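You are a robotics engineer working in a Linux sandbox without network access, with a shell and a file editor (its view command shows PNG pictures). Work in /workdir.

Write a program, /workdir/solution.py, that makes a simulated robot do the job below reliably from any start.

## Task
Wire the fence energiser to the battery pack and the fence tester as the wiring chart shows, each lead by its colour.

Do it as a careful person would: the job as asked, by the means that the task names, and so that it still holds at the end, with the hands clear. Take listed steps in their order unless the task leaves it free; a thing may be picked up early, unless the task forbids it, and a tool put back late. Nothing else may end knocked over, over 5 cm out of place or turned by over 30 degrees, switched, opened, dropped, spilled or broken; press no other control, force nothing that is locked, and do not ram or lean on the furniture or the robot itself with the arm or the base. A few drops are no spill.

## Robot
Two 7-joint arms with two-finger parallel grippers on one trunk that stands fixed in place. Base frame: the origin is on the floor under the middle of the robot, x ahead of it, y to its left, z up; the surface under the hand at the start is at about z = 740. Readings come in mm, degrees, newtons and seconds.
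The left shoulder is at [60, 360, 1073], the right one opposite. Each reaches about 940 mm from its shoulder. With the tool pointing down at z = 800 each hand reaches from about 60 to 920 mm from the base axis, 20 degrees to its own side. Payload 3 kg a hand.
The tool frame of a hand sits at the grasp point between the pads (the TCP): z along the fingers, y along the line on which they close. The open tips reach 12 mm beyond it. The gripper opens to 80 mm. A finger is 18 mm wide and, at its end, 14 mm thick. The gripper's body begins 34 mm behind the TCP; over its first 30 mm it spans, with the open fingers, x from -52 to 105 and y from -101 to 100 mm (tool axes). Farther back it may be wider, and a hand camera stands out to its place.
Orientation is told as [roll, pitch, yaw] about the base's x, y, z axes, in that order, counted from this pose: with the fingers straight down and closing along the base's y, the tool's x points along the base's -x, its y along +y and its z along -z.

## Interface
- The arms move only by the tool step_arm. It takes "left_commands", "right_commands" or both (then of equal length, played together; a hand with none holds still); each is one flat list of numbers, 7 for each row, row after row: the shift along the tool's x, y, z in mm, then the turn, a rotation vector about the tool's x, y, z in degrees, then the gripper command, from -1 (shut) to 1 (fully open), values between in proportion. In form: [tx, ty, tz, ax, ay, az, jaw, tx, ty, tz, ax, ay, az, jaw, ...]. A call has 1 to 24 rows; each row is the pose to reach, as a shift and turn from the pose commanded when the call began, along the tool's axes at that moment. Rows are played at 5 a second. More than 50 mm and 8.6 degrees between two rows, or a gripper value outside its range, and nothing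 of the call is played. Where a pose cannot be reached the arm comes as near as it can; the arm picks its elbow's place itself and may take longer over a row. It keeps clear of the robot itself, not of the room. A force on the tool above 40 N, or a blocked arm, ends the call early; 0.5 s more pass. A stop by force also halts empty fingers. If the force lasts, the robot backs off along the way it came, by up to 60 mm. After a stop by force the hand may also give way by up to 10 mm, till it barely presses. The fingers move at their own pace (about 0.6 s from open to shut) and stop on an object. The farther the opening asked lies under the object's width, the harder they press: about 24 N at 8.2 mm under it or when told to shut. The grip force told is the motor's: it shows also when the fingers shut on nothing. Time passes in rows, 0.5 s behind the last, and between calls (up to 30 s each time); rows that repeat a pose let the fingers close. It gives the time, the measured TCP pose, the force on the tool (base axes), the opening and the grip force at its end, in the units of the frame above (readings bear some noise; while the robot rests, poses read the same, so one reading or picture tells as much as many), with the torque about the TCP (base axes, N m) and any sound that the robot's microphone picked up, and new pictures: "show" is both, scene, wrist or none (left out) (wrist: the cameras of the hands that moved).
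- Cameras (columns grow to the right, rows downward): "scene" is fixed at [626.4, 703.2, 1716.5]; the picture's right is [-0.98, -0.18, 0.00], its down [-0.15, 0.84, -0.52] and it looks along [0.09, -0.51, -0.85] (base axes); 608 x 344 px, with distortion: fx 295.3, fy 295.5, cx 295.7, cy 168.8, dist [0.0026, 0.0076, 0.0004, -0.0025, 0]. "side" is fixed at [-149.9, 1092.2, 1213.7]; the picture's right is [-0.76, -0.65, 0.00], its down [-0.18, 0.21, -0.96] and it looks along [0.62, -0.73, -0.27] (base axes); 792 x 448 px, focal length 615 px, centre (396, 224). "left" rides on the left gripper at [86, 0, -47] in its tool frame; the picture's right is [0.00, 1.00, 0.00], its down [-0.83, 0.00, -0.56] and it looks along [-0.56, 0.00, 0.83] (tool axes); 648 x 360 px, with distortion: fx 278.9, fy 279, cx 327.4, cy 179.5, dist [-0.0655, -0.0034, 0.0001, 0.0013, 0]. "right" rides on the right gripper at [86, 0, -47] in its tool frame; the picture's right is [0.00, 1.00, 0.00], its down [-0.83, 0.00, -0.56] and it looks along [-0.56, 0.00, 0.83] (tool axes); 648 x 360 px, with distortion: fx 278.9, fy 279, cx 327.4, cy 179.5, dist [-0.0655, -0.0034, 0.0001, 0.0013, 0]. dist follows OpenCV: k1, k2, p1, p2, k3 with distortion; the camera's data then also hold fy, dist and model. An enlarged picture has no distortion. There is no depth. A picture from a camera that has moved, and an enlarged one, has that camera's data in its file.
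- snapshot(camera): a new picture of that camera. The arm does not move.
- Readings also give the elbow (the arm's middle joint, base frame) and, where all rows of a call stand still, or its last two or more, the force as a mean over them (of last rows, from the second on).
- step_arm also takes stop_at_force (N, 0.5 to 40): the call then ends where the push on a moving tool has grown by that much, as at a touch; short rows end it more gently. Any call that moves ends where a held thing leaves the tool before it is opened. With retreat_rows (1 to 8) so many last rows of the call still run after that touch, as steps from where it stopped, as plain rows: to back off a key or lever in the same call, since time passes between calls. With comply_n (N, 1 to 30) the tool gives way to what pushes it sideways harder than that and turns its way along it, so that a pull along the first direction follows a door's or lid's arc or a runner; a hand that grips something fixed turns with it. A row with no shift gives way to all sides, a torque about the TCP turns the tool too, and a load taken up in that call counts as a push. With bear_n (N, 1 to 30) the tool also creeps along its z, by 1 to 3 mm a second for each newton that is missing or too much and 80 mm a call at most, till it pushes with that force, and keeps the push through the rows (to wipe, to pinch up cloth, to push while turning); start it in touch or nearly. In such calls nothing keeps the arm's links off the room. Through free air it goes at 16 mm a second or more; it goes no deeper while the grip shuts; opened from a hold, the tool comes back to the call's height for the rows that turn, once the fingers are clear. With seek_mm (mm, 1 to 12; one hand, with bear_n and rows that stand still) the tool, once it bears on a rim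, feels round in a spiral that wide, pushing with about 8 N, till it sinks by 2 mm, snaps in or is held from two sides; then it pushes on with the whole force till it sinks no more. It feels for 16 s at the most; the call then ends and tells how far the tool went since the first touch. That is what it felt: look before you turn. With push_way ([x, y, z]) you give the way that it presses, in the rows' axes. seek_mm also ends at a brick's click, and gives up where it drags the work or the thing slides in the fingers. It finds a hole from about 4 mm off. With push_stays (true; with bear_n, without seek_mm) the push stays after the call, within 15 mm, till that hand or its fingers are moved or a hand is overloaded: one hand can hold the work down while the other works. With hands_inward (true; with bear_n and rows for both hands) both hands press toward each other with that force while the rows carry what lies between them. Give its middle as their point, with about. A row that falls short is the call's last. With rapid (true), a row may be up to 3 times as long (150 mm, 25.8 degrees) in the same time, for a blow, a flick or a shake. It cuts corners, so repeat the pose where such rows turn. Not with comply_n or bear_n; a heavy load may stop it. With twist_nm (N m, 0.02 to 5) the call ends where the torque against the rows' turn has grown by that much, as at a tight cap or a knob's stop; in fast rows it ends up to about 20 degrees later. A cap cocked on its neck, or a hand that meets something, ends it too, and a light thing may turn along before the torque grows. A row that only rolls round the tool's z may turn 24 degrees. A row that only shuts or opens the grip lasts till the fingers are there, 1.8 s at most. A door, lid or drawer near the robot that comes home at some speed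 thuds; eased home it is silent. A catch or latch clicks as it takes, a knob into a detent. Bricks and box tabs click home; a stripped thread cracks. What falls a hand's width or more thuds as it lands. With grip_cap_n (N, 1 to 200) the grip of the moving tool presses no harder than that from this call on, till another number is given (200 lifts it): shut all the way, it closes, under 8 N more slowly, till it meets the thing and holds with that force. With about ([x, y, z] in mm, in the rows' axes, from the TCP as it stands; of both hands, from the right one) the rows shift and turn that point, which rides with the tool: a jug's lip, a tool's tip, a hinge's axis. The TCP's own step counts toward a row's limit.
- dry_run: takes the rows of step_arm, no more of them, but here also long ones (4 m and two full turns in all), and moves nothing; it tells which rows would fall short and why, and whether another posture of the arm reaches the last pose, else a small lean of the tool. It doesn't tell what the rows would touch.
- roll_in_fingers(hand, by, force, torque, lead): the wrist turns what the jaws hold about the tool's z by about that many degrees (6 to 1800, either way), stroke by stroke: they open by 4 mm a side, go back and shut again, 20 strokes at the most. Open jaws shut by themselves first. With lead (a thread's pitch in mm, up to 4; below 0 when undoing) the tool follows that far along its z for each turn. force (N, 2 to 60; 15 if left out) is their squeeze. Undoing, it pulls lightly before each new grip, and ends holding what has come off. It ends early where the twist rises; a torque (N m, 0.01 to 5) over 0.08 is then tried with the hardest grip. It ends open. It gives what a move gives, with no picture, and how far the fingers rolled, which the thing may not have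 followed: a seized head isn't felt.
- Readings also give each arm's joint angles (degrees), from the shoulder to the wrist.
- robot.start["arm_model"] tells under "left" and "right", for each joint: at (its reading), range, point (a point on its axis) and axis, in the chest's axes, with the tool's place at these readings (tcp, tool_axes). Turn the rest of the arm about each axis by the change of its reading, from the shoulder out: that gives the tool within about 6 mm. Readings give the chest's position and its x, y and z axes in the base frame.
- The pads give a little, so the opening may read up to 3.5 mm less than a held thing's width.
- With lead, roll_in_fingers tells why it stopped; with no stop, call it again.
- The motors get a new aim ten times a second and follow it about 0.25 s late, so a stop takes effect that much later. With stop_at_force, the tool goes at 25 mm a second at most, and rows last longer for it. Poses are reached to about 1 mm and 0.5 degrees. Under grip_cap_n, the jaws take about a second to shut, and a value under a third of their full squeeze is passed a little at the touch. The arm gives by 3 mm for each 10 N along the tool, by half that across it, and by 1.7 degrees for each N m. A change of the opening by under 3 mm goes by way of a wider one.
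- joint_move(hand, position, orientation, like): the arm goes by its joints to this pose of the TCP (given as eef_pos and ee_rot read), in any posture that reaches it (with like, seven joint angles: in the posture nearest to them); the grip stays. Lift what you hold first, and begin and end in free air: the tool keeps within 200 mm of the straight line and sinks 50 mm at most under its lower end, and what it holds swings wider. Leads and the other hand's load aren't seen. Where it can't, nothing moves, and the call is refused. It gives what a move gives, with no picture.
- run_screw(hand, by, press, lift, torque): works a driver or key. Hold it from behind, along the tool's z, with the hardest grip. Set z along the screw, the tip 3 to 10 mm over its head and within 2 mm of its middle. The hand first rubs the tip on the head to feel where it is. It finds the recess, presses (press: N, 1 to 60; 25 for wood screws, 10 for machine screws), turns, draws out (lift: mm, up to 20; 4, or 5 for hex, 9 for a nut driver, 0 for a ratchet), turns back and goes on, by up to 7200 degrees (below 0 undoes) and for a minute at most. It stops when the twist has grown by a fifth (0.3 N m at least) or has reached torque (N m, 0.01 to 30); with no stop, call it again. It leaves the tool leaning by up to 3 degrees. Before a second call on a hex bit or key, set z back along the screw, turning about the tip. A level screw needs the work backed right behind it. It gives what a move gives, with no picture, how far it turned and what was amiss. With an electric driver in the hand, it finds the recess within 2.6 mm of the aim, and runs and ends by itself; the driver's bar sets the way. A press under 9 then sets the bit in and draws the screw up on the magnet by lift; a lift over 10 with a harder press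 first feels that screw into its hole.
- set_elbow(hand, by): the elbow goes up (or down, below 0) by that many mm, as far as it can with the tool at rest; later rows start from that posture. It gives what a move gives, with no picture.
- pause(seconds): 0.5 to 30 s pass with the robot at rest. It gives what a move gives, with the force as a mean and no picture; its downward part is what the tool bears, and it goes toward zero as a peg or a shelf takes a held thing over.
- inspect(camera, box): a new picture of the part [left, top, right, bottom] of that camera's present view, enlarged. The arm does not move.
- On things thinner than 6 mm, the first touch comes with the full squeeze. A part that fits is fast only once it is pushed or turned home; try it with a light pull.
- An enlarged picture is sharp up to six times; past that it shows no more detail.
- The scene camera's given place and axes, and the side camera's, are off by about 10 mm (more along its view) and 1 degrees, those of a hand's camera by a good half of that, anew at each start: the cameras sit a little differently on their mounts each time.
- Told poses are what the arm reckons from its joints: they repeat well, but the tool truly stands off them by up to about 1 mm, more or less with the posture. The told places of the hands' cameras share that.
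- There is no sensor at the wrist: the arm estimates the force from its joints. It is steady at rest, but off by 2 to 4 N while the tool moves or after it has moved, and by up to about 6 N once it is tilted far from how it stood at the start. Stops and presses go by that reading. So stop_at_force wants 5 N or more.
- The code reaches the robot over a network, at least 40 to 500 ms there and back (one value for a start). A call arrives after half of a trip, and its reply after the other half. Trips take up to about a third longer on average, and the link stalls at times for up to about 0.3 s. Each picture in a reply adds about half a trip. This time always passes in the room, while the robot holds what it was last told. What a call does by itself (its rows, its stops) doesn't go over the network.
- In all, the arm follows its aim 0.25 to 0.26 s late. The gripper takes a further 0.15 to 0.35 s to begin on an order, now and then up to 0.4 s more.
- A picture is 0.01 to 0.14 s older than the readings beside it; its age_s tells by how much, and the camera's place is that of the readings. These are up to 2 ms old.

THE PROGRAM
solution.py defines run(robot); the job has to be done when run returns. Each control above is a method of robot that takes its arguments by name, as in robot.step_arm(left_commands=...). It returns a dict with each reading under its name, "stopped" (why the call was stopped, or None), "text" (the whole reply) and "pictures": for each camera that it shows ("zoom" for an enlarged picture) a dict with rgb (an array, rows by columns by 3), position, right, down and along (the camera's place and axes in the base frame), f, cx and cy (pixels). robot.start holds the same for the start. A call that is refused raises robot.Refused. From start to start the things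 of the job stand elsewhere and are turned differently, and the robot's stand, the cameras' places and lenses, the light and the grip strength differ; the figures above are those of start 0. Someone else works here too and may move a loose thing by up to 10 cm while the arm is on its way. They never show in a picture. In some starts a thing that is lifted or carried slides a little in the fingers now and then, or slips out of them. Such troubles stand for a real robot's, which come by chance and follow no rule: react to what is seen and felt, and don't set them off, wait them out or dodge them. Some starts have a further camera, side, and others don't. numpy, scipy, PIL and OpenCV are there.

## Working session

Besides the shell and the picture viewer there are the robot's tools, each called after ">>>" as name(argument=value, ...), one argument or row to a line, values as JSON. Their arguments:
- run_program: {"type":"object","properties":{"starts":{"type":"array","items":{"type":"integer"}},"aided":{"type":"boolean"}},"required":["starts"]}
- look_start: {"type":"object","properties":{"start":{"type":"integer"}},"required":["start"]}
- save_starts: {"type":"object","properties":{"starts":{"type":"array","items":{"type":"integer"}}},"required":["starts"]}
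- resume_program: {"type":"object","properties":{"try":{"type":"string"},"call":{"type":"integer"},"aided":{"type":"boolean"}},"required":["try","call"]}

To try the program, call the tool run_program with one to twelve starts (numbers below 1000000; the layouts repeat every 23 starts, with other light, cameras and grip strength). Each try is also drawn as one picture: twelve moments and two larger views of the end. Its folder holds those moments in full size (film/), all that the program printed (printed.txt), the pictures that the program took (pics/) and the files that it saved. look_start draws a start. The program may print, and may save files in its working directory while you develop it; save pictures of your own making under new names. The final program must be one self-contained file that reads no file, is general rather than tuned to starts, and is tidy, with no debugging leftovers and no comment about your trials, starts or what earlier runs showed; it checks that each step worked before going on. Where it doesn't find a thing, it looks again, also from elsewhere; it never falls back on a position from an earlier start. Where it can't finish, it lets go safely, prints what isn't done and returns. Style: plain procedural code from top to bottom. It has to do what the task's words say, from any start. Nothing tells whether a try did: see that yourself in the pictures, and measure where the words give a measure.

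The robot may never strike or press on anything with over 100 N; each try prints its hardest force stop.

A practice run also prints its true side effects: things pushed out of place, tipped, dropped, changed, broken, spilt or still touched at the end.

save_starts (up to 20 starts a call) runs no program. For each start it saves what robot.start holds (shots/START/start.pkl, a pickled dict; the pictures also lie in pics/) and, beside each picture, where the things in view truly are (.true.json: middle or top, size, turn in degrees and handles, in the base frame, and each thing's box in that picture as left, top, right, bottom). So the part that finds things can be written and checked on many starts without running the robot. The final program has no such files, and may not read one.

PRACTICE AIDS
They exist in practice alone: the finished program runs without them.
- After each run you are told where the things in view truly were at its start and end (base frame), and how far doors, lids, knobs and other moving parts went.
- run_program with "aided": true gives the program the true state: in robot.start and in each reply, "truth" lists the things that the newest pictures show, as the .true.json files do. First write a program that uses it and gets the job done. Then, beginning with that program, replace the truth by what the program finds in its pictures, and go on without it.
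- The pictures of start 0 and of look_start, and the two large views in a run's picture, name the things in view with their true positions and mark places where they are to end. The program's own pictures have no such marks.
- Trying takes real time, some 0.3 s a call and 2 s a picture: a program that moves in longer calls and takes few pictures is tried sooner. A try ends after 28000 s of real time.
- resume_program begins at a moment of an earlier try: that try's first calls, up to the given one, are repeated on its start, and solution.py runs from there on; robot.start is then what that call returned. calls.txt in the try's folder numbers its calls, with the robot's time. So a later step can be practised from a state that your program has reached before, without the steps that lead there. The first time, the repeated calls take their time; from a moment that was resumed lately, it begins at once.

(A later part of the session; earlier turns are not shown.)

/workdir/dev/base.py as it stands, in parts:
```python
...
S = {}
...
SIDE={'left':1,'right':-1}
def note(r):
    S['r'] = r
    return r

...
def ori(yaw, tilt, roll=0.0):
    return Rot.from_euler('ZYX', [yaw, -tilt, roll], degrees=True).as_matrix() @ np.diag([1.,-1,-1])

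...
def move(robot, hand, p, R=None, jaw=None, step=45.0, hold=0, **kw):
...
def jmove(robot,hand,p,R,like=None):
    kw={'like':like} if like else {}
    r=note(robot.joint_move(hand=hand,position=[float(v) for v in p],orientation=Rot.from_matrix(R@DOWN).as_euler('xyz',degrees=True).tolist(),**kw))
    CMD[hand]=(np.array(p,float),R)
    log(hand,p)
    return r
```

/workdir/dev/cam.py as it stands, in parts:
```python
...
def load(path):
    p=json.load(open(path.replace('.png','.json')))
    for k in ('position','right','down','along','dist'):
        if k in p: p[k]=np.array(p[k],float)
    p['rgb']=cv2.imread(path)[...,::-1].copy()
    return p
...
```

View /workdir/v/a.png

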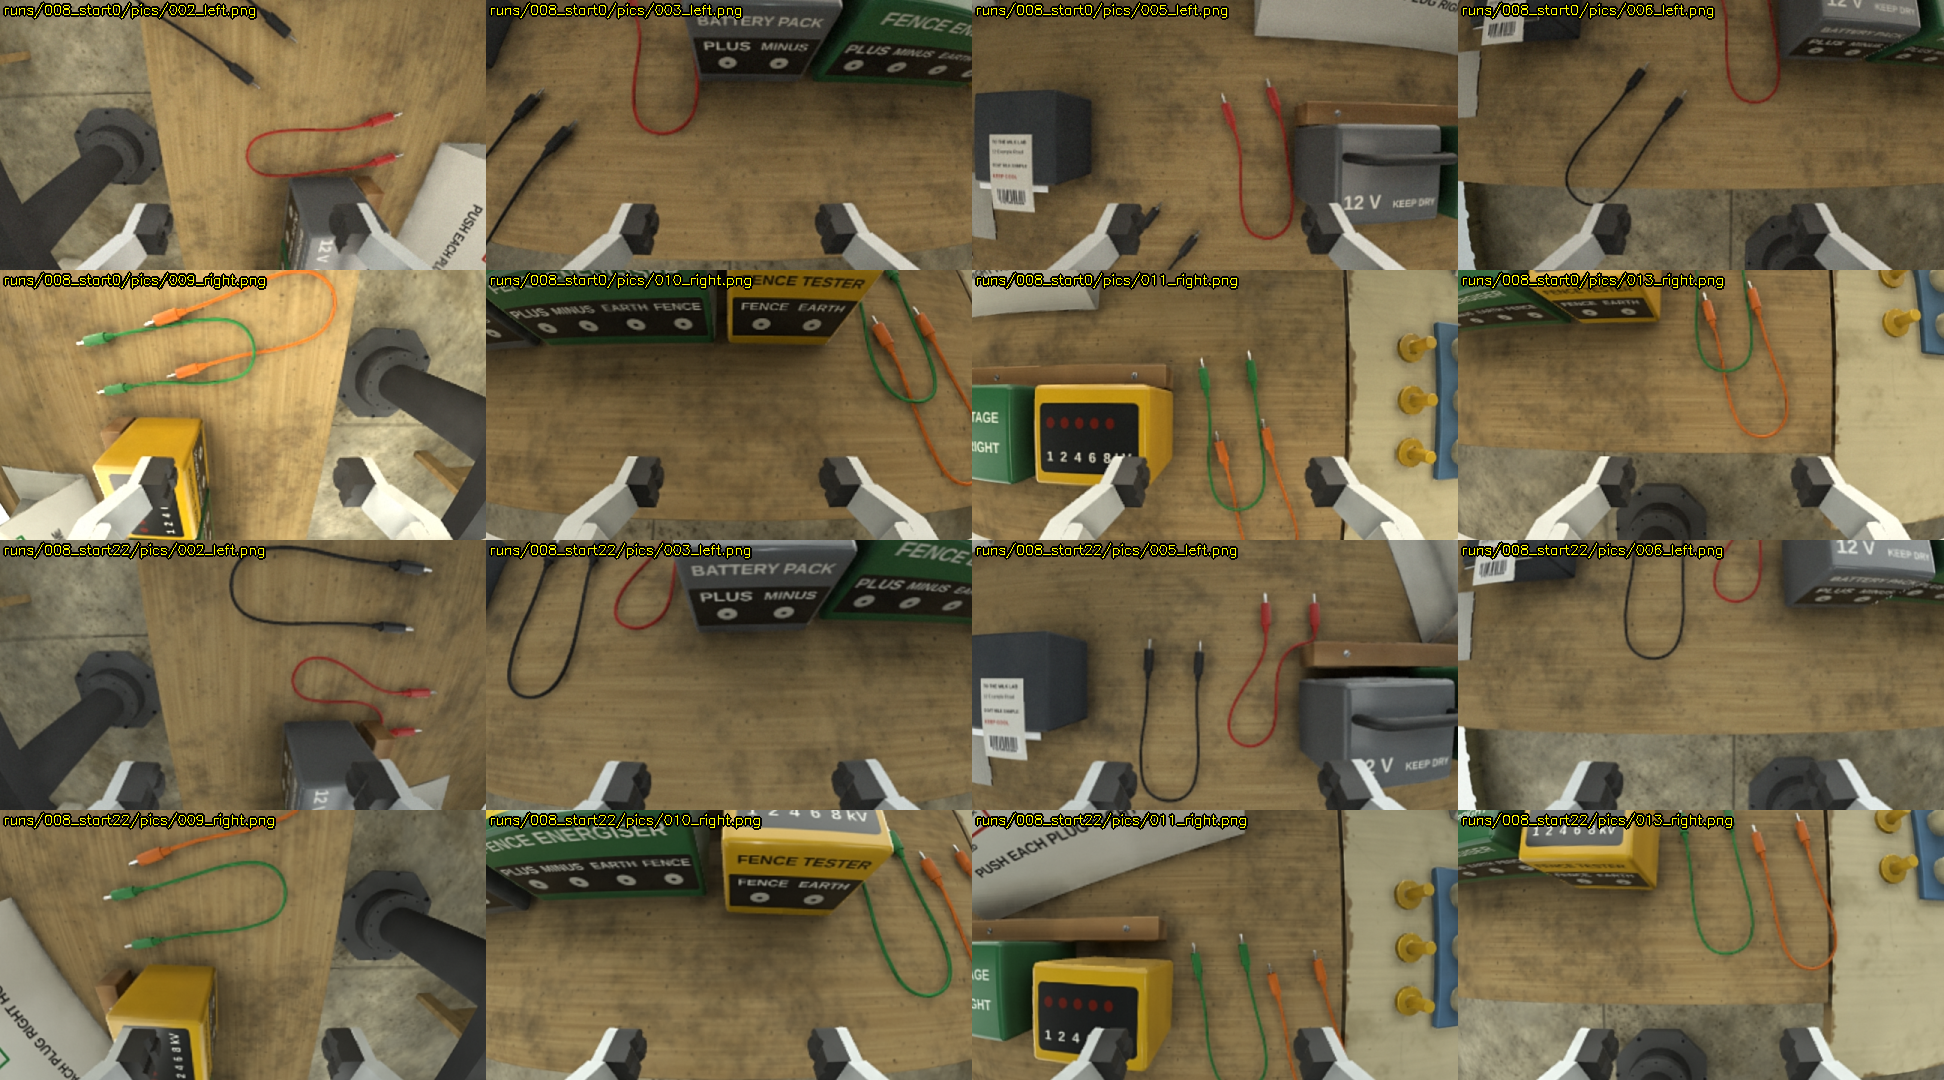

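```bash
cd /workdir; python - <<'E'
import pickle,numpy as np
from scipy.spatial.transform import Rotation as Rot
np.set_printoptions(precision=2,suppress=True,linewidth=200)
for s in list(range(26))+[46]:
    d=pickle.load(open(f'shots/{s}/start.pkl','rb'))
    o=[]
    for h in ('left','right'):
        p=d['pictures'][h]; R=Rot.from_euler('xyz',d[h+'_ee_rot'],degrees=True).as_matrix()@np.diag([-1,1,-1])
        o+=[R.T@(p['position']-d[h+'_eef_pos']),R.T@p['along']]
    print(s,*o,p['f'],p['cx'],p['cy'],p.get('dist'),p['rgb'].shape,p.get('model'))
E
cat > dev/e5.py <<'E'
def run(robot):
    note(robot.start)
    out=[('start',None,robot.start)]
    off={'fence tester':-80,'fence energiser':100,'battery pack':280}
    dy=round(np.median([t['centre'][1]-off[t['name']] for t in robot.start['truth'] if t['name'] in off])/50)*50
    for hand,y0,y1 in (('left',240+dy,450+dy),('right',-40+dy,-230+dy)):
        s=SIDE[hand]
        jmove(robot,hand,[680,y1+40*s,940],ori(90*s,10),[-40,35,45,110,-40,50,-90])
        out.append(('turn',hand,dict(S['r'],**robot.snapshot(camera=hand))))
        out.append(('far',hand,move(robot,hand,[790,y1,950],ori(0,34),hold=1,show='wrist')))
        move(robot,hand,[640,y1,930],ori(0,40))
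        out.append(('front',hand,move(robot,hand,[610,y0,850],ori(0,55),hold=1,show='wrist')))
        out.append(('near',hand,move(robot,hand,[600,y1,950],ori(0,34),hold=1,show='wrist')))
    pickle.dump(out,open('data.pkl','wb'))
    print(' '*3000)
E
cat dev/base.py dev/e5.py > solution.py
```

```text
0 [ 86.    -0.45 -47.2 ] [-0.56  0.    0.83] [ 85.5  -0.5 -47.1] [-0.56 -0.    0.83] 278.9 327.4 179.5 [-0.07 -0.    0.    0.    0.  ] (360, 648, 3) radial
1 [ 85.8   -0.45 -47.4 ] [-0.56 -0.    0.83] [ 85.   -0.1 -47.7] [-0.56 -0.    0.83] 278.9 327.4 179.5 [-0.07 -0.    0.    0.    0.  ] (360, 648, 3) radial
2 [ 85.5   0.2 -47.2] [-0.56  0.    0.83] [ 86.3   0.5 -47.4] [-0.56  0.    0.83] 278.9 327.4 179.5 [-0.07 -0.    0.    0.    0.  ] (360, 648, 3) radial
3 [ 85.7   -0.35 -47.3 ] [-0.56  0.    0.83] [ 85.1   0.1 -47.5] [-0.56 -0.    0.83] 278.9 327.4 179.5 [-0.07 -0.    0.    0.    0.  ] (360, 648, 3) radial
4 [ 85.8   0.6 -47.1] [-0.56 -0.    0.83] [ 86.5   0.6 -47.6] [-0.56 -0.    0.83] 278.9 327.4 179.5 [-0.07 -0.    0.    0.    0.  ] (360, 648, 3) radial
5 [ 85.9   0.3 -47.6] [-0.56 -0.    0.83] [ 86.7    0.22 -47.6 ] [-0.56 -0.    0.83] 278.9 327.4 179.5 [-0.07 -0.    0.    0.    0.  ] (360, 648, 3) radial
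6 [ 88.   -0.1 -45.6] [-0.56 -0.    0.83] [ 84.9  -0.1 -47.7] [-0.56 -0.    0.83] 278.9 327.4 179.5 [-0.07 -0.    0.    0.    0.  ] (360, 648, 3) radial
7 [ 85.42  -0.43 -47.15] [-0.56 -0.    0.83] [ 84.7   0.2 -47.6] [-0.56 -0.    0.83] 278.9 327.4 179.5 [-0.07 -0.    0.    0.    0.  ] (360, 648, 3) radial
8 [ 85.34  -0.5  -47.5 ] [-0.56 -0.    0.83] [ 85.2    0.78 -47.7 ] [-0.56 -0.    0.83] 278.9 327.4 179.5 [-0.07 -0.    0.    0.    0.  ] (360, 648, 3) radial
9 [ 85.3   0.4 -47.1] [-0.56 -0.    0.83] [ 85.9    0.75 -47.6 ] [-0.56  0.    0.83] 278.9 327.4 179.5 [-0.07 -0.    0.    0.    0.  ] (360, 648, 3) radial
10 [ 86.    0.6 -47.1] [-0.56  0.    0.83] [ 86.6   0.  -47.4] [-0.56  0.    0.83] 278.9 327.4 179.5 [-0.07 -0.    0.    0.    0.  ] (360, 648, 3) radial
11 [ 86.3  -0.4 -47.1] [-0.56  0.    0.83] [ 85.22  -0.85 -47.45] [-0.56  0.    0.83] 278.9 327.4 179.5 [-0.07 -0.    0.    0.    0.  ] (360, 648, 3) radial
12 [ 85.22  -0.1  -47.25] [-0.56  0.    0.83] [ 85.28   0.45 -47.55] [-0.56  0.    0.83] 278.9 327.4 179.5 [-0.07 -0.    0.    0.    0.  ] (360, 648, 3) radial
13 [ 85.58   0.3  -46.85] [-0.56  0.    0.83] [ 85.4   0.8 -47.6] [-0.56  0.    0.83] 278.9 327.4 179.5 [-0.07 -0.    0.    0.    0.  ] (360, 648, 3) radial
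14 [ 85.8  -0.3 -47.4] [-0.56 -0.    0.83] [ 85.1   -0.27 -47.7 ] [-0.56 -0.    0.83] 278.9 327.4 179.5 [-0.07 -0.    0.    0.    0.  ] (360, 648, 3) radial
15 [ 86.3    0.15 -47.3 ] [-0.56  0.    0.83] [ 86.4   -0.37 -47.5 ] [-0.56 -0.    0.83] 278.9 327.4 179.5 [-0.07 -0.    0.    0.    0.  ] (360, 648, 3) radial
16 [ 85.9    0.55 -47.1 ] [-0.56  0.    0.83] [ 86.6   -0.65 -47.7 ] [-0.56  0.    0.83] 278.9 327.4 179.5 [-0.07 -0.    0.    0.    0.  ] (360, 648, 3) radial
17 [ 85.88  -0.6  -47.15] [-0.56  0.    0.83] [ 85.18  -0.45 -47.55] [-0.56  0.    0.83] 278.9 327.4 179.5 [-0.07 -0.    0.    0.    0.  ] (360, 648, 3) radial
18 [ 85.1   0.3 -47.4] [-0.56  0.    0.83] [ 85.3   1.  -47. ] [-0.56 -0.    0.83] 278.9 327.4 179.5 [-0.07 -0.    0.    0.    0.  ] (360, 648, 3) radial
19 [ 85.8   0.6 -47.2] [-0.56 -0.    0.83] [ 86.8    0.45 -47.4 ] [-0.56 -0.    0.83] 278.9 327.4 179.5 [-0.07 -0.    0.    0.    0.  ] (360, 648, 3) radial
20 [ 85.3   0.1 -47. ] [-0.56  0.    0.83] [ 85.8    0.95 -47.6 ] [-0.56  0.    0.83] 278.9 327.4 179.5 [-0.07 -0.    0.    0.    0.  ] (360, 648, 3) radial
21 [ 86.    -0.35 -47.2 ] [-0.56  0.    0.83] [ 85.37  -0.6  -47.4 ] [-0.56 -0.    0.83] 278.9 327.4 179.5 [-0.07 -0.    0.    0.    0.  ] (360, 648, 3) radial
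22 [ 85.5   0.1 -47.3] [-0.56 -0.    0.83] [ 85.4   0.6 -47.5] [-0.56 -0.    0.83] 278.9 327.4 179.5 [-0.07 -0.    0.    0.    0.  ] (360, 648, 3) radial
23 [ 86.1   0.  -47.4] [-0.56 -0.    0.83] [ 86.3   -0.75 -47.7 ] [-0.56  0.    0.83] 278.9 327.4 179.5 [-0.07 -0.    0.    0.    0.  ] (360, 648, 3) radial
24 [ 86.08   0.6  -47.15] [-0.56  0.    0.83] [ 86.62  -0.2  -47.65] [-0.56  0.    0.83] 278.9 327.4 179.5 [-0.07 -0.    0.    0.    0.  ] (360, 648, 3) radial
25 [ 86.    -0.25 -47.  ] [-0.56 -0.    0.83] [ 85.4  -1.  -47.5] [-0.56 -0.    0.83] 278.9 327.4 179.5 [-0.07 -0.    0.    0.    0.  ] (360, 648, 3) radial
46 [ 85.88   0.2  -47.35] [-0.56  0.    0.83] [ 86.4    0.25 -47.5 ] [-0.56  0.    0.83] 278.9 327.4 179.5 [-0.07 -0.    0.    0.    0.  ] (360, 648, 3) radial
```

>>> run_program(
  starts=[24,25,26,28,29,30,31,32,33,34,35,36],
  aided=true,
)

```text
start 24: the program ran to its end; ended at 24 s after 12 calls; force stops 0; side effects: none; picture: runs/009_start24/film.png
truly, at the start (base frame, mm): red lead middle [644.0, 449.0, 743.0]; red plug middle [761.0, 489.0, 746.0], turned -87.0 degrees; red plug middle [764.0, 421.0, 746.0], turned -87.0 degrees; black lead middle [737.0, 633.0, 743.0]; black plug middle [855.0, 596.0, 746.0], turned -123.0 degrees; black plug middle [818.0, 540.0, 746.0], turned -123.0 degrees; green lead middle [575.0, -31.0, 742.0]; green plug middle [697.0, -18.0, 746.0], turned -100.0 degrees; green plug middle [686.0, -84.0, 746.0], turned -100.0 degrees; orange lead middle [580.0, -195.0, 742.0]; orange plug middle [701.0, -171.0, 746.0], turned -94.0 degrees; orange plug middle [696.0, -238.0, 746.0], turned -94.0 degrees; fence tester middle [795.0, -30.0, 795.0], turned -90.0 degrees; battery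 pack middle [795.0, 330.0, 811.0], turned -90.0 degrees; fence energiser middle [795.0, 150.0, 800.0], turned -90.0 degrees
truly, at the end (base frame, mm): red lead middle [644.0, 449.0, 743.0]; red plug middle [761.0, 489.0, 746.0], turned -87.0 degrees; red plug middle [764.0, 421.0, 746.0], turned -87.0 degrees; black lead middle [737.0, 633.0, 743.0]; black plug middle [855.0, 596.0, 746.0], turned -123.0 degrees; black plug middle [818.0, 540.0, 746.0], turned -123.0 degrees; green lead middle [575.0, -31.0, 742.0]; green plug middle [697.0, -18.0, 746.0], turned -100.0 degrees; green plug middle [686.0, -84.0, 746.0], turned -100.0 degrees; orange lead middle [580.0, -195.0, 742.0]; orange plug middle [701.0, -171.0, 746.0], turned -94.0 degrees; orange plug middle [696.0, -238.0, 746.0], turned -94.0 degrees; fence tester middle [795.0, -30.0, 795.0], turned -90.0 degrees; battery pack middle [795.0, 330.0, 811.0], turned -90.0 degrees; label middle [788.0, 745.0, 815.0], turned -90.0 degrees; follower middle [755.0, -450.0, 760.0], turned -90.0 degrees

start 25: the program ran to its end; ended at 23 s after 12 calls; force stops 0; side effects: none; picture: runs/009_start25/film.png
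truly, at the start (base frame, mm): red lead middle [728.0, 383.0, 743.0]; red plug middle [832.0, 448.0, 746.0], turned -71.0 degrees; red plug middle [853.0, 383.0, 746.0], turned -71.0 degrees; black lead middle [763.0, 523.0, 743.0]; black plug middle [866.0, 591.0, 746.0], turned -73.0 degrees; black plug middle [886.0, 526.0, 746.0], turned -73.0 degrees; green lead middle [588.0, -226.0, 743.0]; green plug middle [708.0, -196.0, 746.0], turned -92.0 degrees; green plug middle [705.0, -264.0, 747.0], turned -92.0 degrees; orange lead middle [693.0, -284.0, 743.0]; orange plug middle [787.0, -205.0, 746.0], turned -66.0 degrees; orange plug middle [815.0, -267.0, 746.0], turned -66.0 degrees; fence tester middle [781.0, -86.0, 795.0], turned -88.0 degrees
truly, at the end (base frame, mm): red lead middle [728.0, 383.0, 743.0]; red plug middle [832.0, 448.0, 746.0], turned -71.0 degrees; red plug middle [853.0, 383.0, 746.0], turned -71.0 degrees; black lead middle [763.0, 523.0, 743.0]; black plug middle [866.0, 591.0, 746.0], turned -73.0 degrees; black plug middle [886.0, 526.0, 746.0], turned -73.0 degrees; green lead middle [588.0, -226.0, 743.0]; green plug middle [708.0, -196.0, 746.0], turned -92.0 degrees; green plug middle [705.0, -264.0, 747.0], turned -92.0 degrees; orange lead middle [693.0, -284.0, 743.0]; orange plug middle [787.0, -205.0, 746.0], turned -66.0 degrees; orange plug middle [815.0, -267.0, 746.0], turned -66.0 degrees; fence tester middle [781.0, -86.0, 795.0], turned -88.0 degrees; battery pack middle [791.0, 287.0, 811.0], turned -87.0 degrees; label middle [788.0, 695.0, 815.0], turned -90.0 degrees; follower middle [755.0, -500.0, 760.0], turned -90.0 degrees

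start 26: the program ran to its end; ended at 23 s after 12 calls; force stops 0; side effects: none; picture: runs/009_start26/film.png
truly, at the start (base frame, mm): red lead middle [635.0, 371.0, 743.0]; red plug middle [739.0, 439.0, 746.0], turned -73.0 degrees; red plug middle [759.0, 374.0, 746.0], turned -73.0 degrees; black lead middle [587.0, 562.0, 742.0]; black plug middle [710.0, 547.0, 746.0], turned -112.0 degrees; black plug middle [684.0, 485.0, 746.0], turned -112.0 degrees; green lead middle [576.0, -27.0, 742.0]; green plug middle [691.0, -72.0, 746.0], turned -127.0 degrees; green plug middle [650.0, -126.0, 746.0], turned -127.0 degrees; orange lead middle [632.0, -354.0, 743.0]; orange plug middle [728.0, -277.0, 746.0], turned -67.0 degrees; orange plug middle [754.0, -340.0, 746.0], turned -67.0 degrees; battery pack middle [795.0, 280.0, 811.0], turned -90.0 degrees; fence tester middle [795.0, -80.0, 795.0], turned -90.0 degrees; fence energiser middle [795.0, 100.0, 800.0], turned -90.0 degrees; follower middle [755.0, -500.0, 760.0], turned -90.0 degrees
truly, at the end (base frame, mm): red lead middle [635.0, 371.0, 743.0]; red plug middle [739.0, 439.0, 746.0], turned -73.0 degrees; red plug middle [759.0, 374.0, 746.0], turned -73.0 degrees; black lead middle [587.0, 562.0, 742.0]; black plug middle [710.0, 547.0, 746.0], turned -112.0 degrees; black plug middle [684.0, 485.0, 746.0], turned -112.0 degrees; green lead middle [576.0, -27.0, 742.0]; green plug middle [691.0, -72.0, 746.0], turned -127.0 degrees; green plug middle [650.0, -126.0, 746.0], turned -127.0 degrees; orange lead middle [632.0, -354.0, 743.0]; orange plug middle [728.0, -277.0, 746.0], turned -67.0 degrees; orange plug middle [754.0, -340.0, 746.0], turned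 -67.0 degrees; fence tester middle [795.0, -80.0, 795.0], turned -90.0 degrees; battery pack middle [795.0, 280.0, 811.0], turned -90.0 degrees; label middle [788.0, 695.0, 815.0], turned -90.0 degrees; follower middle [755.0, -500.0, 760.0], turned -90.0 degrees

start 28: the program ran to its end; ended at 27 s after 12 calls; force stops 0; side effects: none; picture: runs/009_start28/film.png
truly, at the start (base frame, mm): red lead middle [793.0, 427.0, 743.0]; red plug middle [908.0, 473.0, 746.0], turned -84.0 degrees; red plug middle [915.0, 405.0, 746.0], turned -84.0 degrees; black lead middle [639.0, 552.0, 743.0]; black plug middle [762.0, 563.0, 746.0], turned -101.0 degrees; black plug middle [750.0, 497.0, 746.0], turned -101.0 degrees; green lead middle [600.0, -283.0, 744.0]; green plug middle [685.0, -189.0, 746.0], turned -55.0 degrees; green plug middle [713.0, -244.0, 747.0], turned -60.0 degrees; orange lead middle [687.0, -323.0, 743.0]; orange plug middle [797.0, -268.0, 746.0], turned -80.0 degrees; orange plug middle [810.0, -335.0, 746.0], turned -79.0 degrees; battery pack middle [793.0, 281.0, 811.0], turned -91.0 degrees; fence energiser middle [795.0, 100.0, 800.0], turned -90.0 degrees; fence tester middle [795.0, -80.0, 795.0], turned -90.0 degrees; label middle [788.0, 695.0, 815.0], turned -90.0 degrees
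truly, at the end (base frame, mm): red lead middle [793.0, 427.0, 743.0]; red plug middle [908.0, 473.0, 746.0], turned -84.0 degrees; red plug middle [915.0, 405.0, 746.0], turned -84.0 degrees; black lead middle [639.0, 552.0, 743.0]; black plug middle [762.0, 563.0, 746.0], turned -101.0 degrees; black plug middle [750.0, 497.0, 746.0], turned -101.0 degrees; green lead middle [600.0, -283.0, 744.0]; green plug middle [685.0, -189.0, 746.0], turned -55.0 degrees; green plug middle [713.0, -244.0, 747.0], turned -60.0 degrees; orange lead middle [687.0, -323.0, 743.0]; orange plug middle [797.0, -268.0, 746.0], turned -80.0 degrees; orange plug middle [810.0, -335.0, 746.0], turned -79.0 degrees; fence tester middle [795.0, -80.0, 795.0], turned -90.0 degrees; battery pack middle [793.0, 281.0, 811.0], turned -91.0 degrees; label middle [788.0, 695.0, 815.0], turned -90.0 degrees; follower middle [755.0, -500.0, 760.0], turned -90.0 degrees

start 29: the program ran to its end; ended at 25 s after 12 calls; force stops 0; side effects: none; picture: runs/009_start29/film.png
truly, at the start (base frame, mm): red lead middle [786.0, 407.0, 743.0]; red plug middle [892.0, 471.0, 746.0], turned -75.0 degrees; red plug middle [910.0, 406.0, 746.0], turned -75.0 degrees; black lead middle [656.0, 459.0, 743.0]; black plug middle [775.0, 492.0, 746.0], turned -90.0 degrees; black plug middle [775.0, 424.0, 747.0], turned -90.0 degrees; green lead middle [785.0, -210.0, 743.0]; green plug middle [908.0, -201.0, 746.0], turned -102.0 degrees; green plug middle [894.0, -268.0, 746.0], turned -102.0 degrees; orange lead middle [625.0, -345.0, 743.0]; orange plug middle [737.0, -293.0, 746.0], turned -81.0 degrees; orange plug middle [748.0, -360.0, 746.0], turned -81.0 degrees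; fence tester middle [795.0, -80.0, 795.0], turned -90.0 degrees; battery pack middle [780.0, 281.0, 811.0], turned -91.0 degrees; fence energiser middle [795.0, 100.0, 800.0], turned -90.0 degrees
truly, at the end (base frame, mm): red lead middle [786.0, 407.0, 743.0]; red plug middle [892.0, 471.0, 746.0], turned -75.0 degrees; red plug middle [910.0, 406.0, 746.0], turned -75.0 degrees; black lead middle [656.0, 459.0, 743.0]; black plug middle [775.0, 492.0, 746.0], turned -90.0 degrees; black plug middle [775.0, 424.0, 747.0], turned -90.0 degrees; green lead middle [785.0, -210.0, 743.0]; green plug middle [908.0, -201.0, 746.0], turned -102.0 degrees; green plug middle [894.0, -268.0, 746.0], turned -102.0 degrees; orange lead middle [625.0, -345.0, 743.0]; orange plug middle [737.0, -293.0, 746.0], turned -81.0 degrees; orange plug middle [748.0, -360.0, 746.0], turned -81.0 degrees; fence tester middle [795.0, -80.0, 795.0], turned -90.0 degrees; battery pack middle [780.0, 281.0, 811.0], turned -91.0 degrees; label middle [788.0, 695.0, 815.0], turned -90.0 degrees; follower middle [755.0, -500.0, 760.0], turned -90.0 degrees

start 30: the program ran to its end; ended at 27 s after 12 calls; force stops 0; side effects: none; picture: runs/009_start30/film.png
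truly, at the start (base frame, mm): red lead middle [596.0, 438.0, 743.0]; red plug middle [719.0, 452.0, 746.0], turned -99.0 degrees; red plug middle [708.0, 385.0, 746.0], turned -99.0 degrees; black lead middle [700.0, 462.0, 744.0]; black plug middle [821.0, 485.0, 746.0], turned -94.0 degrees; black plug middle [816.0, 416.0, 746.0], turned -94.0 degrees; green lead middle [657.0, -191.0, 743.0]; green plug middle [780.0, -175.0, 746.0], turned -99.0 degrees; green plug middle [769.0, -242.0, 746.0], turned -99.0 degrees; orange lead middle [811.0, -349.0, 743.0]; orange plug middle [916.0, -284.0, 746.0], turned -74.0 degrees; orange plug middle [935.0, -349.0, 746.0], turned -74.0 degrees; battery pack middle [790.0, 284.0, 811.0], turned -89.0 degrees; fence tester middle [776.0, -85.0, 795.0], turned -94.0 degrees
truly, at the end (base frame, mm): red lead middle [596.0, 438.0, 743.0]; red plug middle [719.0, 452.0, 746.0], turned -99.0 degrees; red plug middle [708.0, 385.0, 746.0], turned -99.0 degrees; black lead middle [700.0, 462.0, 744.0]; black plug middle [821.0, 485.0, 746.0], turned -94.0 degrees; black plug middle [816.0, 416.0, 746.0], turned -94.0 degrees; green lead middle [657.0, -191.0, 743.0]; green plug middle [780.0, -175.0, 746.0], turned -99.0 degrees; green plug middle [769.0, -242.0, 746.0], turned -99.0 degrees; orange lead middle [811.0, -349.0, 743.0]; orange plug middle [916.0, -284.0, 746.0], turned -74.0 degrees; orange plug middle [935.0, -349.0, 746.0], turned -74.0 degrees; fence tester middle [776.0, -85.0, 795.0], turned -94.0 degrees; battery pack middle [790.0, 284.0, 811.0], turned -89.0 degrees; label middle [788.0, 695.0, 815.0], turned -90.0 degrees; follower middle [755.0, -500.0, 760.0], turned -90.0 degrees

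start 31: the program ran to its end; ended at 29 s after 12 calls; force stops 0; side effects: none; picture: runs/009_start31/film.png
truly, at the start (base frame, mm): red lead middle [633.0, 397.0, 743.0]; red plug middle [746.0, 448.0, 746.0], turned -82.0 degrees; red plug middle [755.0, 380.0, 746.0], turned -82.0 degrees; black lead middle [795.0, 498.0, 743.0]; black plug middle [894.0, 561.0, 746.0], turned -65.0 degrees; black plug middle [923.0, 500.0, 746.0], turned -65.0 degrees; green lead middle [757.0, -172.0, 746.0]; green plug middle [887.0, -175.0, 746.0], turned -126.0 degrees; green plug middle [847.0, -230.0, 746.0], turned -126.0 degrees; orange lead middle [602.0, -261.0, 743.0]; orange plug middle [711.0, -204.0, 746.0], turned -78.0 degrees; orange plug middle [725.0, -270.0, 746.0], turned -78.0 degrees; battery pack middle [776.0, 288.0, 811.0], turned -88.0 degrees; fence tester middle [789.0, -79.0, 795.0], turned -90.0 degrees; fence energiser middle [789.0, 104.0, 800.0], turned -88.0 degrees
truly, at the end (base frame, mm): red lead middle [633.0, 397.0, 743.0]; red plug middle [746.0, 448.0, 746.0], turned -82.0 degrees; red plug middle [755.0, 380.0, 746.0], turned -82.0 degrees; black lead middle [795.0, 498.0, 743.0]; black plug middle [894.0, 561.0, 746.0], turned -65.0 degrees; black plug middle [923.0, 500.0, 746.0], turned -65.0 degrees; green lead middle [757.0, -172.0, 746.0]; green plug middle [887.0, -175.0, 746.0], turned -126.0 degrees; green plug middle [847.0, -230.0, 746.0], turned -126.0 degrees; orange lead middle [602.0, -261.0, 743.0]; orange plug middle [711.0, -204.0, 746.0], turned -78.0 degrees; orange plug middle [725.0, -270.0, 746.0], turned -78.0 degrees; battery pack middle [776.0, 288.0, 811.0], turned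 -88.0 degrees; fence tester middle [789.0, -79.0, 795.0], turned -90.0 degrees; label middle [788.0, 695.0, 815.0], turned -90.0 degrees; follower middle [755.0, -500.0, 760.0], turned -90.0 degrees

start 32: the program ran to its end; ended at 26 s after 12 calls; force stops 0; side effects: none; picture: runs/009_start32/film.png
truly, at the start (base frame, mm): red lead middle [636.0, 401.0, 744.0]; red plug middle [751.0, 448.0, 747.0], turned -81.0 degrees; red plug middle [757.0, 381.0, 746.0], turned -84.0 degrees; black lead middle [745.0, 450.0, 743.0]; black plug middle [856.0, 503.0, 746.0], turned -80.0 degrees; black plug middle [868.0, 436.0, 746.0], turned -81.0 degrees; green lead middle [784.0, -225.0, 743.0]; green plug middle [892.0, -163.0, 746.0], turned -76.0 degrees; green plug middle [908.0, -229.0, 746.0], turned -76.0 degrees; orange lead middle [715.0, -388.0, 743.0]; orange plug middle [791.0, -290.0, 746.0], turned -54.0 degrees; orange plug middle [831.0, -345.0, 746.0], turned -54.0 degrees; fence tester middle [795.0, -80.0, 795.0], turned -90.0 degrees; fence energiser middle [795.0, 100.0, 800.0], turned -90.0 degrees; battery pack middle [795.0, 280.0, 811.0], turned -90.0 degrees
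truly, at the end (base frame, mm): red lead middle [636.0, 401.0, 744.0]; red plug middle [751.0, 448.0, 747.0], turned -81.0 degrees; red plug middle [757.0, 381.0, 746.0], turned -84.0 degrees; black lead middle [745.0, 450.0, 743.0]; black plug middle [856.0, 503.0, 746.0], turned -80.0 degrees; black plug middle [868.0, 436.0, 746.0], turned -81.0 degrees; green lead middle [784.0, -225.0, 743.0]; green plug middle [892.0, -163.0, 746.0], turned -76.0 degrees; green plug middle [908.0, -229.0, 746.0], turned -76.0 degrees; orange lead middle [715.0, -388.0, 743.0]; orange plug middle [791.0, -290.0, 746.0], turned -54.0 degrees; orange plug middle [831.0, -345.0, 746.0], turned -54.0 degrees; fence tester middle [795.0, -80.0, 795.0], turned -90.0 degrees; battery pack middle [795.0, 280.0, 811.0], turned -90.0 degrees; label middle [788.0, 695.0, 815.0], turned -90.0 degrees; follower middle [755.0, -500.0, 760.0], turned -90.0 degrees

start 33: the program ran to its end; ended at 25 s after 12 calls; force stops 0; side effects: none; picture: runs/009_start33/film.png
truly, at the start (base frame, mm): red lead middle [756.0, 447.0, 746.0]; red plug middle [885.0, 458.0, 746.0], turned -116.0 degrees; red plug middle [855.0, 397.0, 746.0], turned -116.0 degrees; black lead middle [586.0, 420.0, 742.0]; black plug middle [694.0, 481.0, 746.0], turned -77.0 degrees; black plug middle [710.0, 415.0, 746.0], turned -77.0 degrees; green lead middle [632.0, -215.0, 743.0]; green plug middle [748.0, -171.0, 746.0], turned -85.0 degrees; green plug middle [754.0, -238.0, 746.0], turned -85.0 degrees; orange lead middle [772.0, -356.0, 743.0]; orange plug middle [846.0, -257.0, 746.0], turned -53.0 degrees; orange plug middle [887.0, -311.0, 746.0], turned -53.0 degrees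; fence tester middle [795.0, -80.0, 795.0], turned -90.0 degrees; battery pack middle [791.0, 281.0, 811.0], turned -89.0 degrees; fence energiser middle [795.0, 100.0, 800.0], turned -90.0 degrees
truly, at the end (base frame, mm): red lead middle [756.0, 447.0, 746.0]; red plug middle [885.0, 458.0, 746.0], turned -116.0 degrees; red plug middle [855.0, 397.0, 746.0], turned -116.0 degrees; black lead middle [586.0, 420.0, 742.0]; black plug middle [694.0, 481.0, 746.0], turned -77.0 degrees; black plug middle [710.0, 415.0, 746.0], turned -77.0 degrees; green lead middle [632.0, -215.0, 743.0]; green plug middle [748.0, -171.0, 746.0], turned -85.0 degrees; green plug middle [754.0, -238.0, 746.0], turned -85.0 degrees; orange lead middle [772.0, -356.0, 743.0]; orange plug middle [846.0, -257.0, 746.0], turned -53.0 degrees; orange plug middle [887.0, -311.0, 746.0], turned -53.0 degrees; fence tester middle [795.0, -80.0, 795.0], turned -90.0 degrees; battery pack middle [791.0, 281.0, 811.0], turned -89.0 degrees; label middle [788.0, 695.0, 815.0], turned -90.0 degrees; follower middle [755.0, -500.0, 760.0], turned -90.0 degrees

start 34: the program ran to its end; ended at 27 s after 12 calls; force stops 0; side effects: none; picture: runs/009_start34/film.png
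truly, at the start (base frame, mm): red lead middle [777.0, 394.0, 743.0]; red plug middle [882.0, 461.0, 746.0], turned -73.0 degrees; red plug middle [901.0, 396.0, 746.0], turned -73.0 degrees; black lead middle [596.0, 561.0, 743.0]; black plug middle [718.0, 542.0, 746.0], turned -115.0 degrees; black plug middle [689.0, 480.0, 746.0], turned -115.0 degrees; green lead middle [631.0, -212.0, 743.0]; green plug middle [751.0, -180.0, 746.0], turned -91.0 degrees; green plug middle [750.0, -248.0, 746.0], turned -91.0 degrees; orange lead middle [728.0, -322.0, 743.0]; orange plug middle [839.0, -269.0, 746.0], turned -80.0 degrees; orange plug middle [851.0, -336.0, 746.0], turned -80.0 degrees; fence tester middle [795.0, -80.0, 795.0], turned -90.0 degrees; fence energiser middle [795.0, 100.0, 800.0], turned -90.0 degrees; battery pack middle [795.0, 280.0, 811.0], turned -90.0 degrees
truly, at the end (base frame, mm): red lead middle [777.0, 394.0, 743.0]; red plug middle [882.0, 461.0, 746.0], turned -73.0 degrees; red plug middle [901.0, 396.0, 746.0], turned -73.0 degrees; black lead middle [596.0, 561.0, 743.0]; black plug middle [718.0, 542.0, 746.0], turned -115.0 degrees; black plug middle [689.0, 480.0, 746.0], turned -115.0 degrees; green lead middle [631.0, -212.0, 743.0]; green plug middle [751.0, -180.0, 746.0], turned -91.0 degrees; green plug middle [750.0, -248.0, 746.0], turned -91.0 degrees; orange lead middle [728.0, -322.0, 743.0]; orange plug middle [839.0, -269.0, 746.0], turned -80.0 degrees; orange plug middle [851.0, -336.0, 746.0], turned -80.0 degrees; fence tester middle [795.0, -80.0, 795.0], turned -90.0 degrees; battery pack middle [795.0, 280.0, 811.0], turned -90.0 degrees; label middle [788.0, 695.0, 815.0], turned -90.0 degrees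; follower middle [755.0, -500.0, 760.0], turned -90.0 degrees

start 35: the program ran to its end; ended at 23 s after 12 calls; force stops 0; side effects: none; picture: runs/009_start35/film.png
truly, at the start (base frame, mm): red lead middle [636.0, 406.0, 743.0]; red plug middle [756.0, 435.0, 746.0], turned -93.0 degrees; red plug middle [754.0, 366.0, 746.0], turned -91.0 degrees; black lead middle [711.0, 414.0, 744.0]; black plug middle [812.0, 472.0, 746.0], turned -79.0 degrees; black plug middle [844.0, 402.0, 746.0], turned -81.0 degrees; green lead middle [596.0, -223.0, 743.0]; green plug middle [680.0, -132.0, 746.0], turned -59.0 degrees; green plug middle [715.0, -190.0, 746.0], turned -59.0 degrees; orange lead middle [773.0, -226.0, 743.0]; orange plug middle [900.0, -207.0, 746.0], turned -108.0 degrees; orange plug middle [879.0, -271.0, 746.0], turned -108.0 degrees; fence tester middle [777.0, -85.0, 795.0], turned -95.0 degrees; fence energiser middle [795.0, 100.0, 800.0], turned -90.0 degrees; battery pack middle [795.0, 280.0, 811.0], turned -90.0 degrees; follower middle [755.0, -500.0, 760.0], turned -90.0 degrees
truly, at the end (base frame, mm): red lead middle [636.0, 406.0, 743.0]; red plug middle [756.0, 435.0, 746.0], turned -93.0 degrees; red plug middle [754.0, 366.0, 746.0], turned -91.0 degrees; black lead middle [711.0, 414.0, 744.0]; black plug middle [812.0, 472.0, 746.0], turned -79.0 degrees; black plug middle [844.0, 402.0, 746.0], turned -81.0 degrees; green lead middle [596.0, -223.0, 743.0]; green plug middle [680.0, -132.0, 746.0], turned -59.0 degrees; green plug middle [715.0, -190.0, 746.0], turned -59.0 degrees; orange lead middle [773.0, -226.0, 743.0]; orange plug middle [900.0, -207.0, 746.0], turned -108.0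 degrees; orange plug middle [879.0, -271.0, 746.0], turned -108.0 degrees; fence tester middle [777.0, -85.0, 795.0], turned -95.0 degrees; battery pack middle [795.0, 280.0, 811.0], turned -90.0 degrees; label middle [788.0, 695.0, 815.0], turned -90.0 degrees; follower middle [755.0, -500.0, 760.0], turned -90.0 degrees

start 36: the program ran to its end; ended at 26 s after 12 calls; force stops 0; side effects: none; picture: runs/009_start36/film.png
truly, at the start (base frame, mm): red lead middle [725.0, 410.0, 743.0]; red plug middle [846.0, 439.0, 746.0], turned -92.0 degrees; red plug middle [843.0, 371.0, 746.0], turned -92.0 degrees; black lead middle [713.0, 557.0, 743.0]; black plug middle [835.0, 580.0, 746.0], turned -95.0 degrees; black plug middle [829.0, 512.0, 746.0], turned -95.0 degrees; green lead middle [603.0, -232.0, 743.0]; green plug middle [719.0, -189.0, 747.0], turned -86.0 degrees; green plug middle [724.0, -257.0, 746.0], turned -86.0 degrees; orange lead middle [718.0, -190.0, 743.0]; orange plug middle [841.0, -178.0, 746.0], turned -101.0 degrees; orange plug middle [828.0, -245.0, 746.0], turned -101.0 degrees; fence tester middle [775.0, -84.0, 795.0], turned -90.0 degrees; battery pack middle [795.0, 280.0, 811.0], turned -90.0 degrees; fence energiser middle [795.0, 100.0, 800.0], turned -90.0 degrees
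truly, at the end (base frame, mm): red lead middle [725.0, 410.0, 743.0]; red plug middle [846.0, 439.0, 746.0], turned -92.0 degrees; red plug middle [843.0, 371.0, 746.0], turned -92.0 degrees; black lead middle [713.0, 557.0, 743.0]; black plug middle [835.0, 580.0, 746.0], turned -95.0 degrees; black plug middle [829.0, 512.0, 746.0], turned -95.0 degrees; green lead middle [603.0, -232.0, 743.0]; green plug middle [719.0, -189.0, 747.0], turned -86.0 degrees; green plug middle [724.0, -257.0, 746.0], turned -86.0 degrees; orange lead middle [718.0, -190.0, 743.0]; orange plug middle [841.0, -178.0, 746.0], turned -101.0 degrees; orange plug middle [828.0, -245.0, 746.0], turned -101.0 degrees; fence tester middle [775.0, -84.0, 795.0], turned -90.0 degrees; battery pack middle [795.0, 280.0, 811.0], turned -90.0 degrees; label middle [788.0, 695.0, 815.0], turned -90.0 degrees; follower middle [755.0, -500.0, 760.0], turned -90.0 degrees
```

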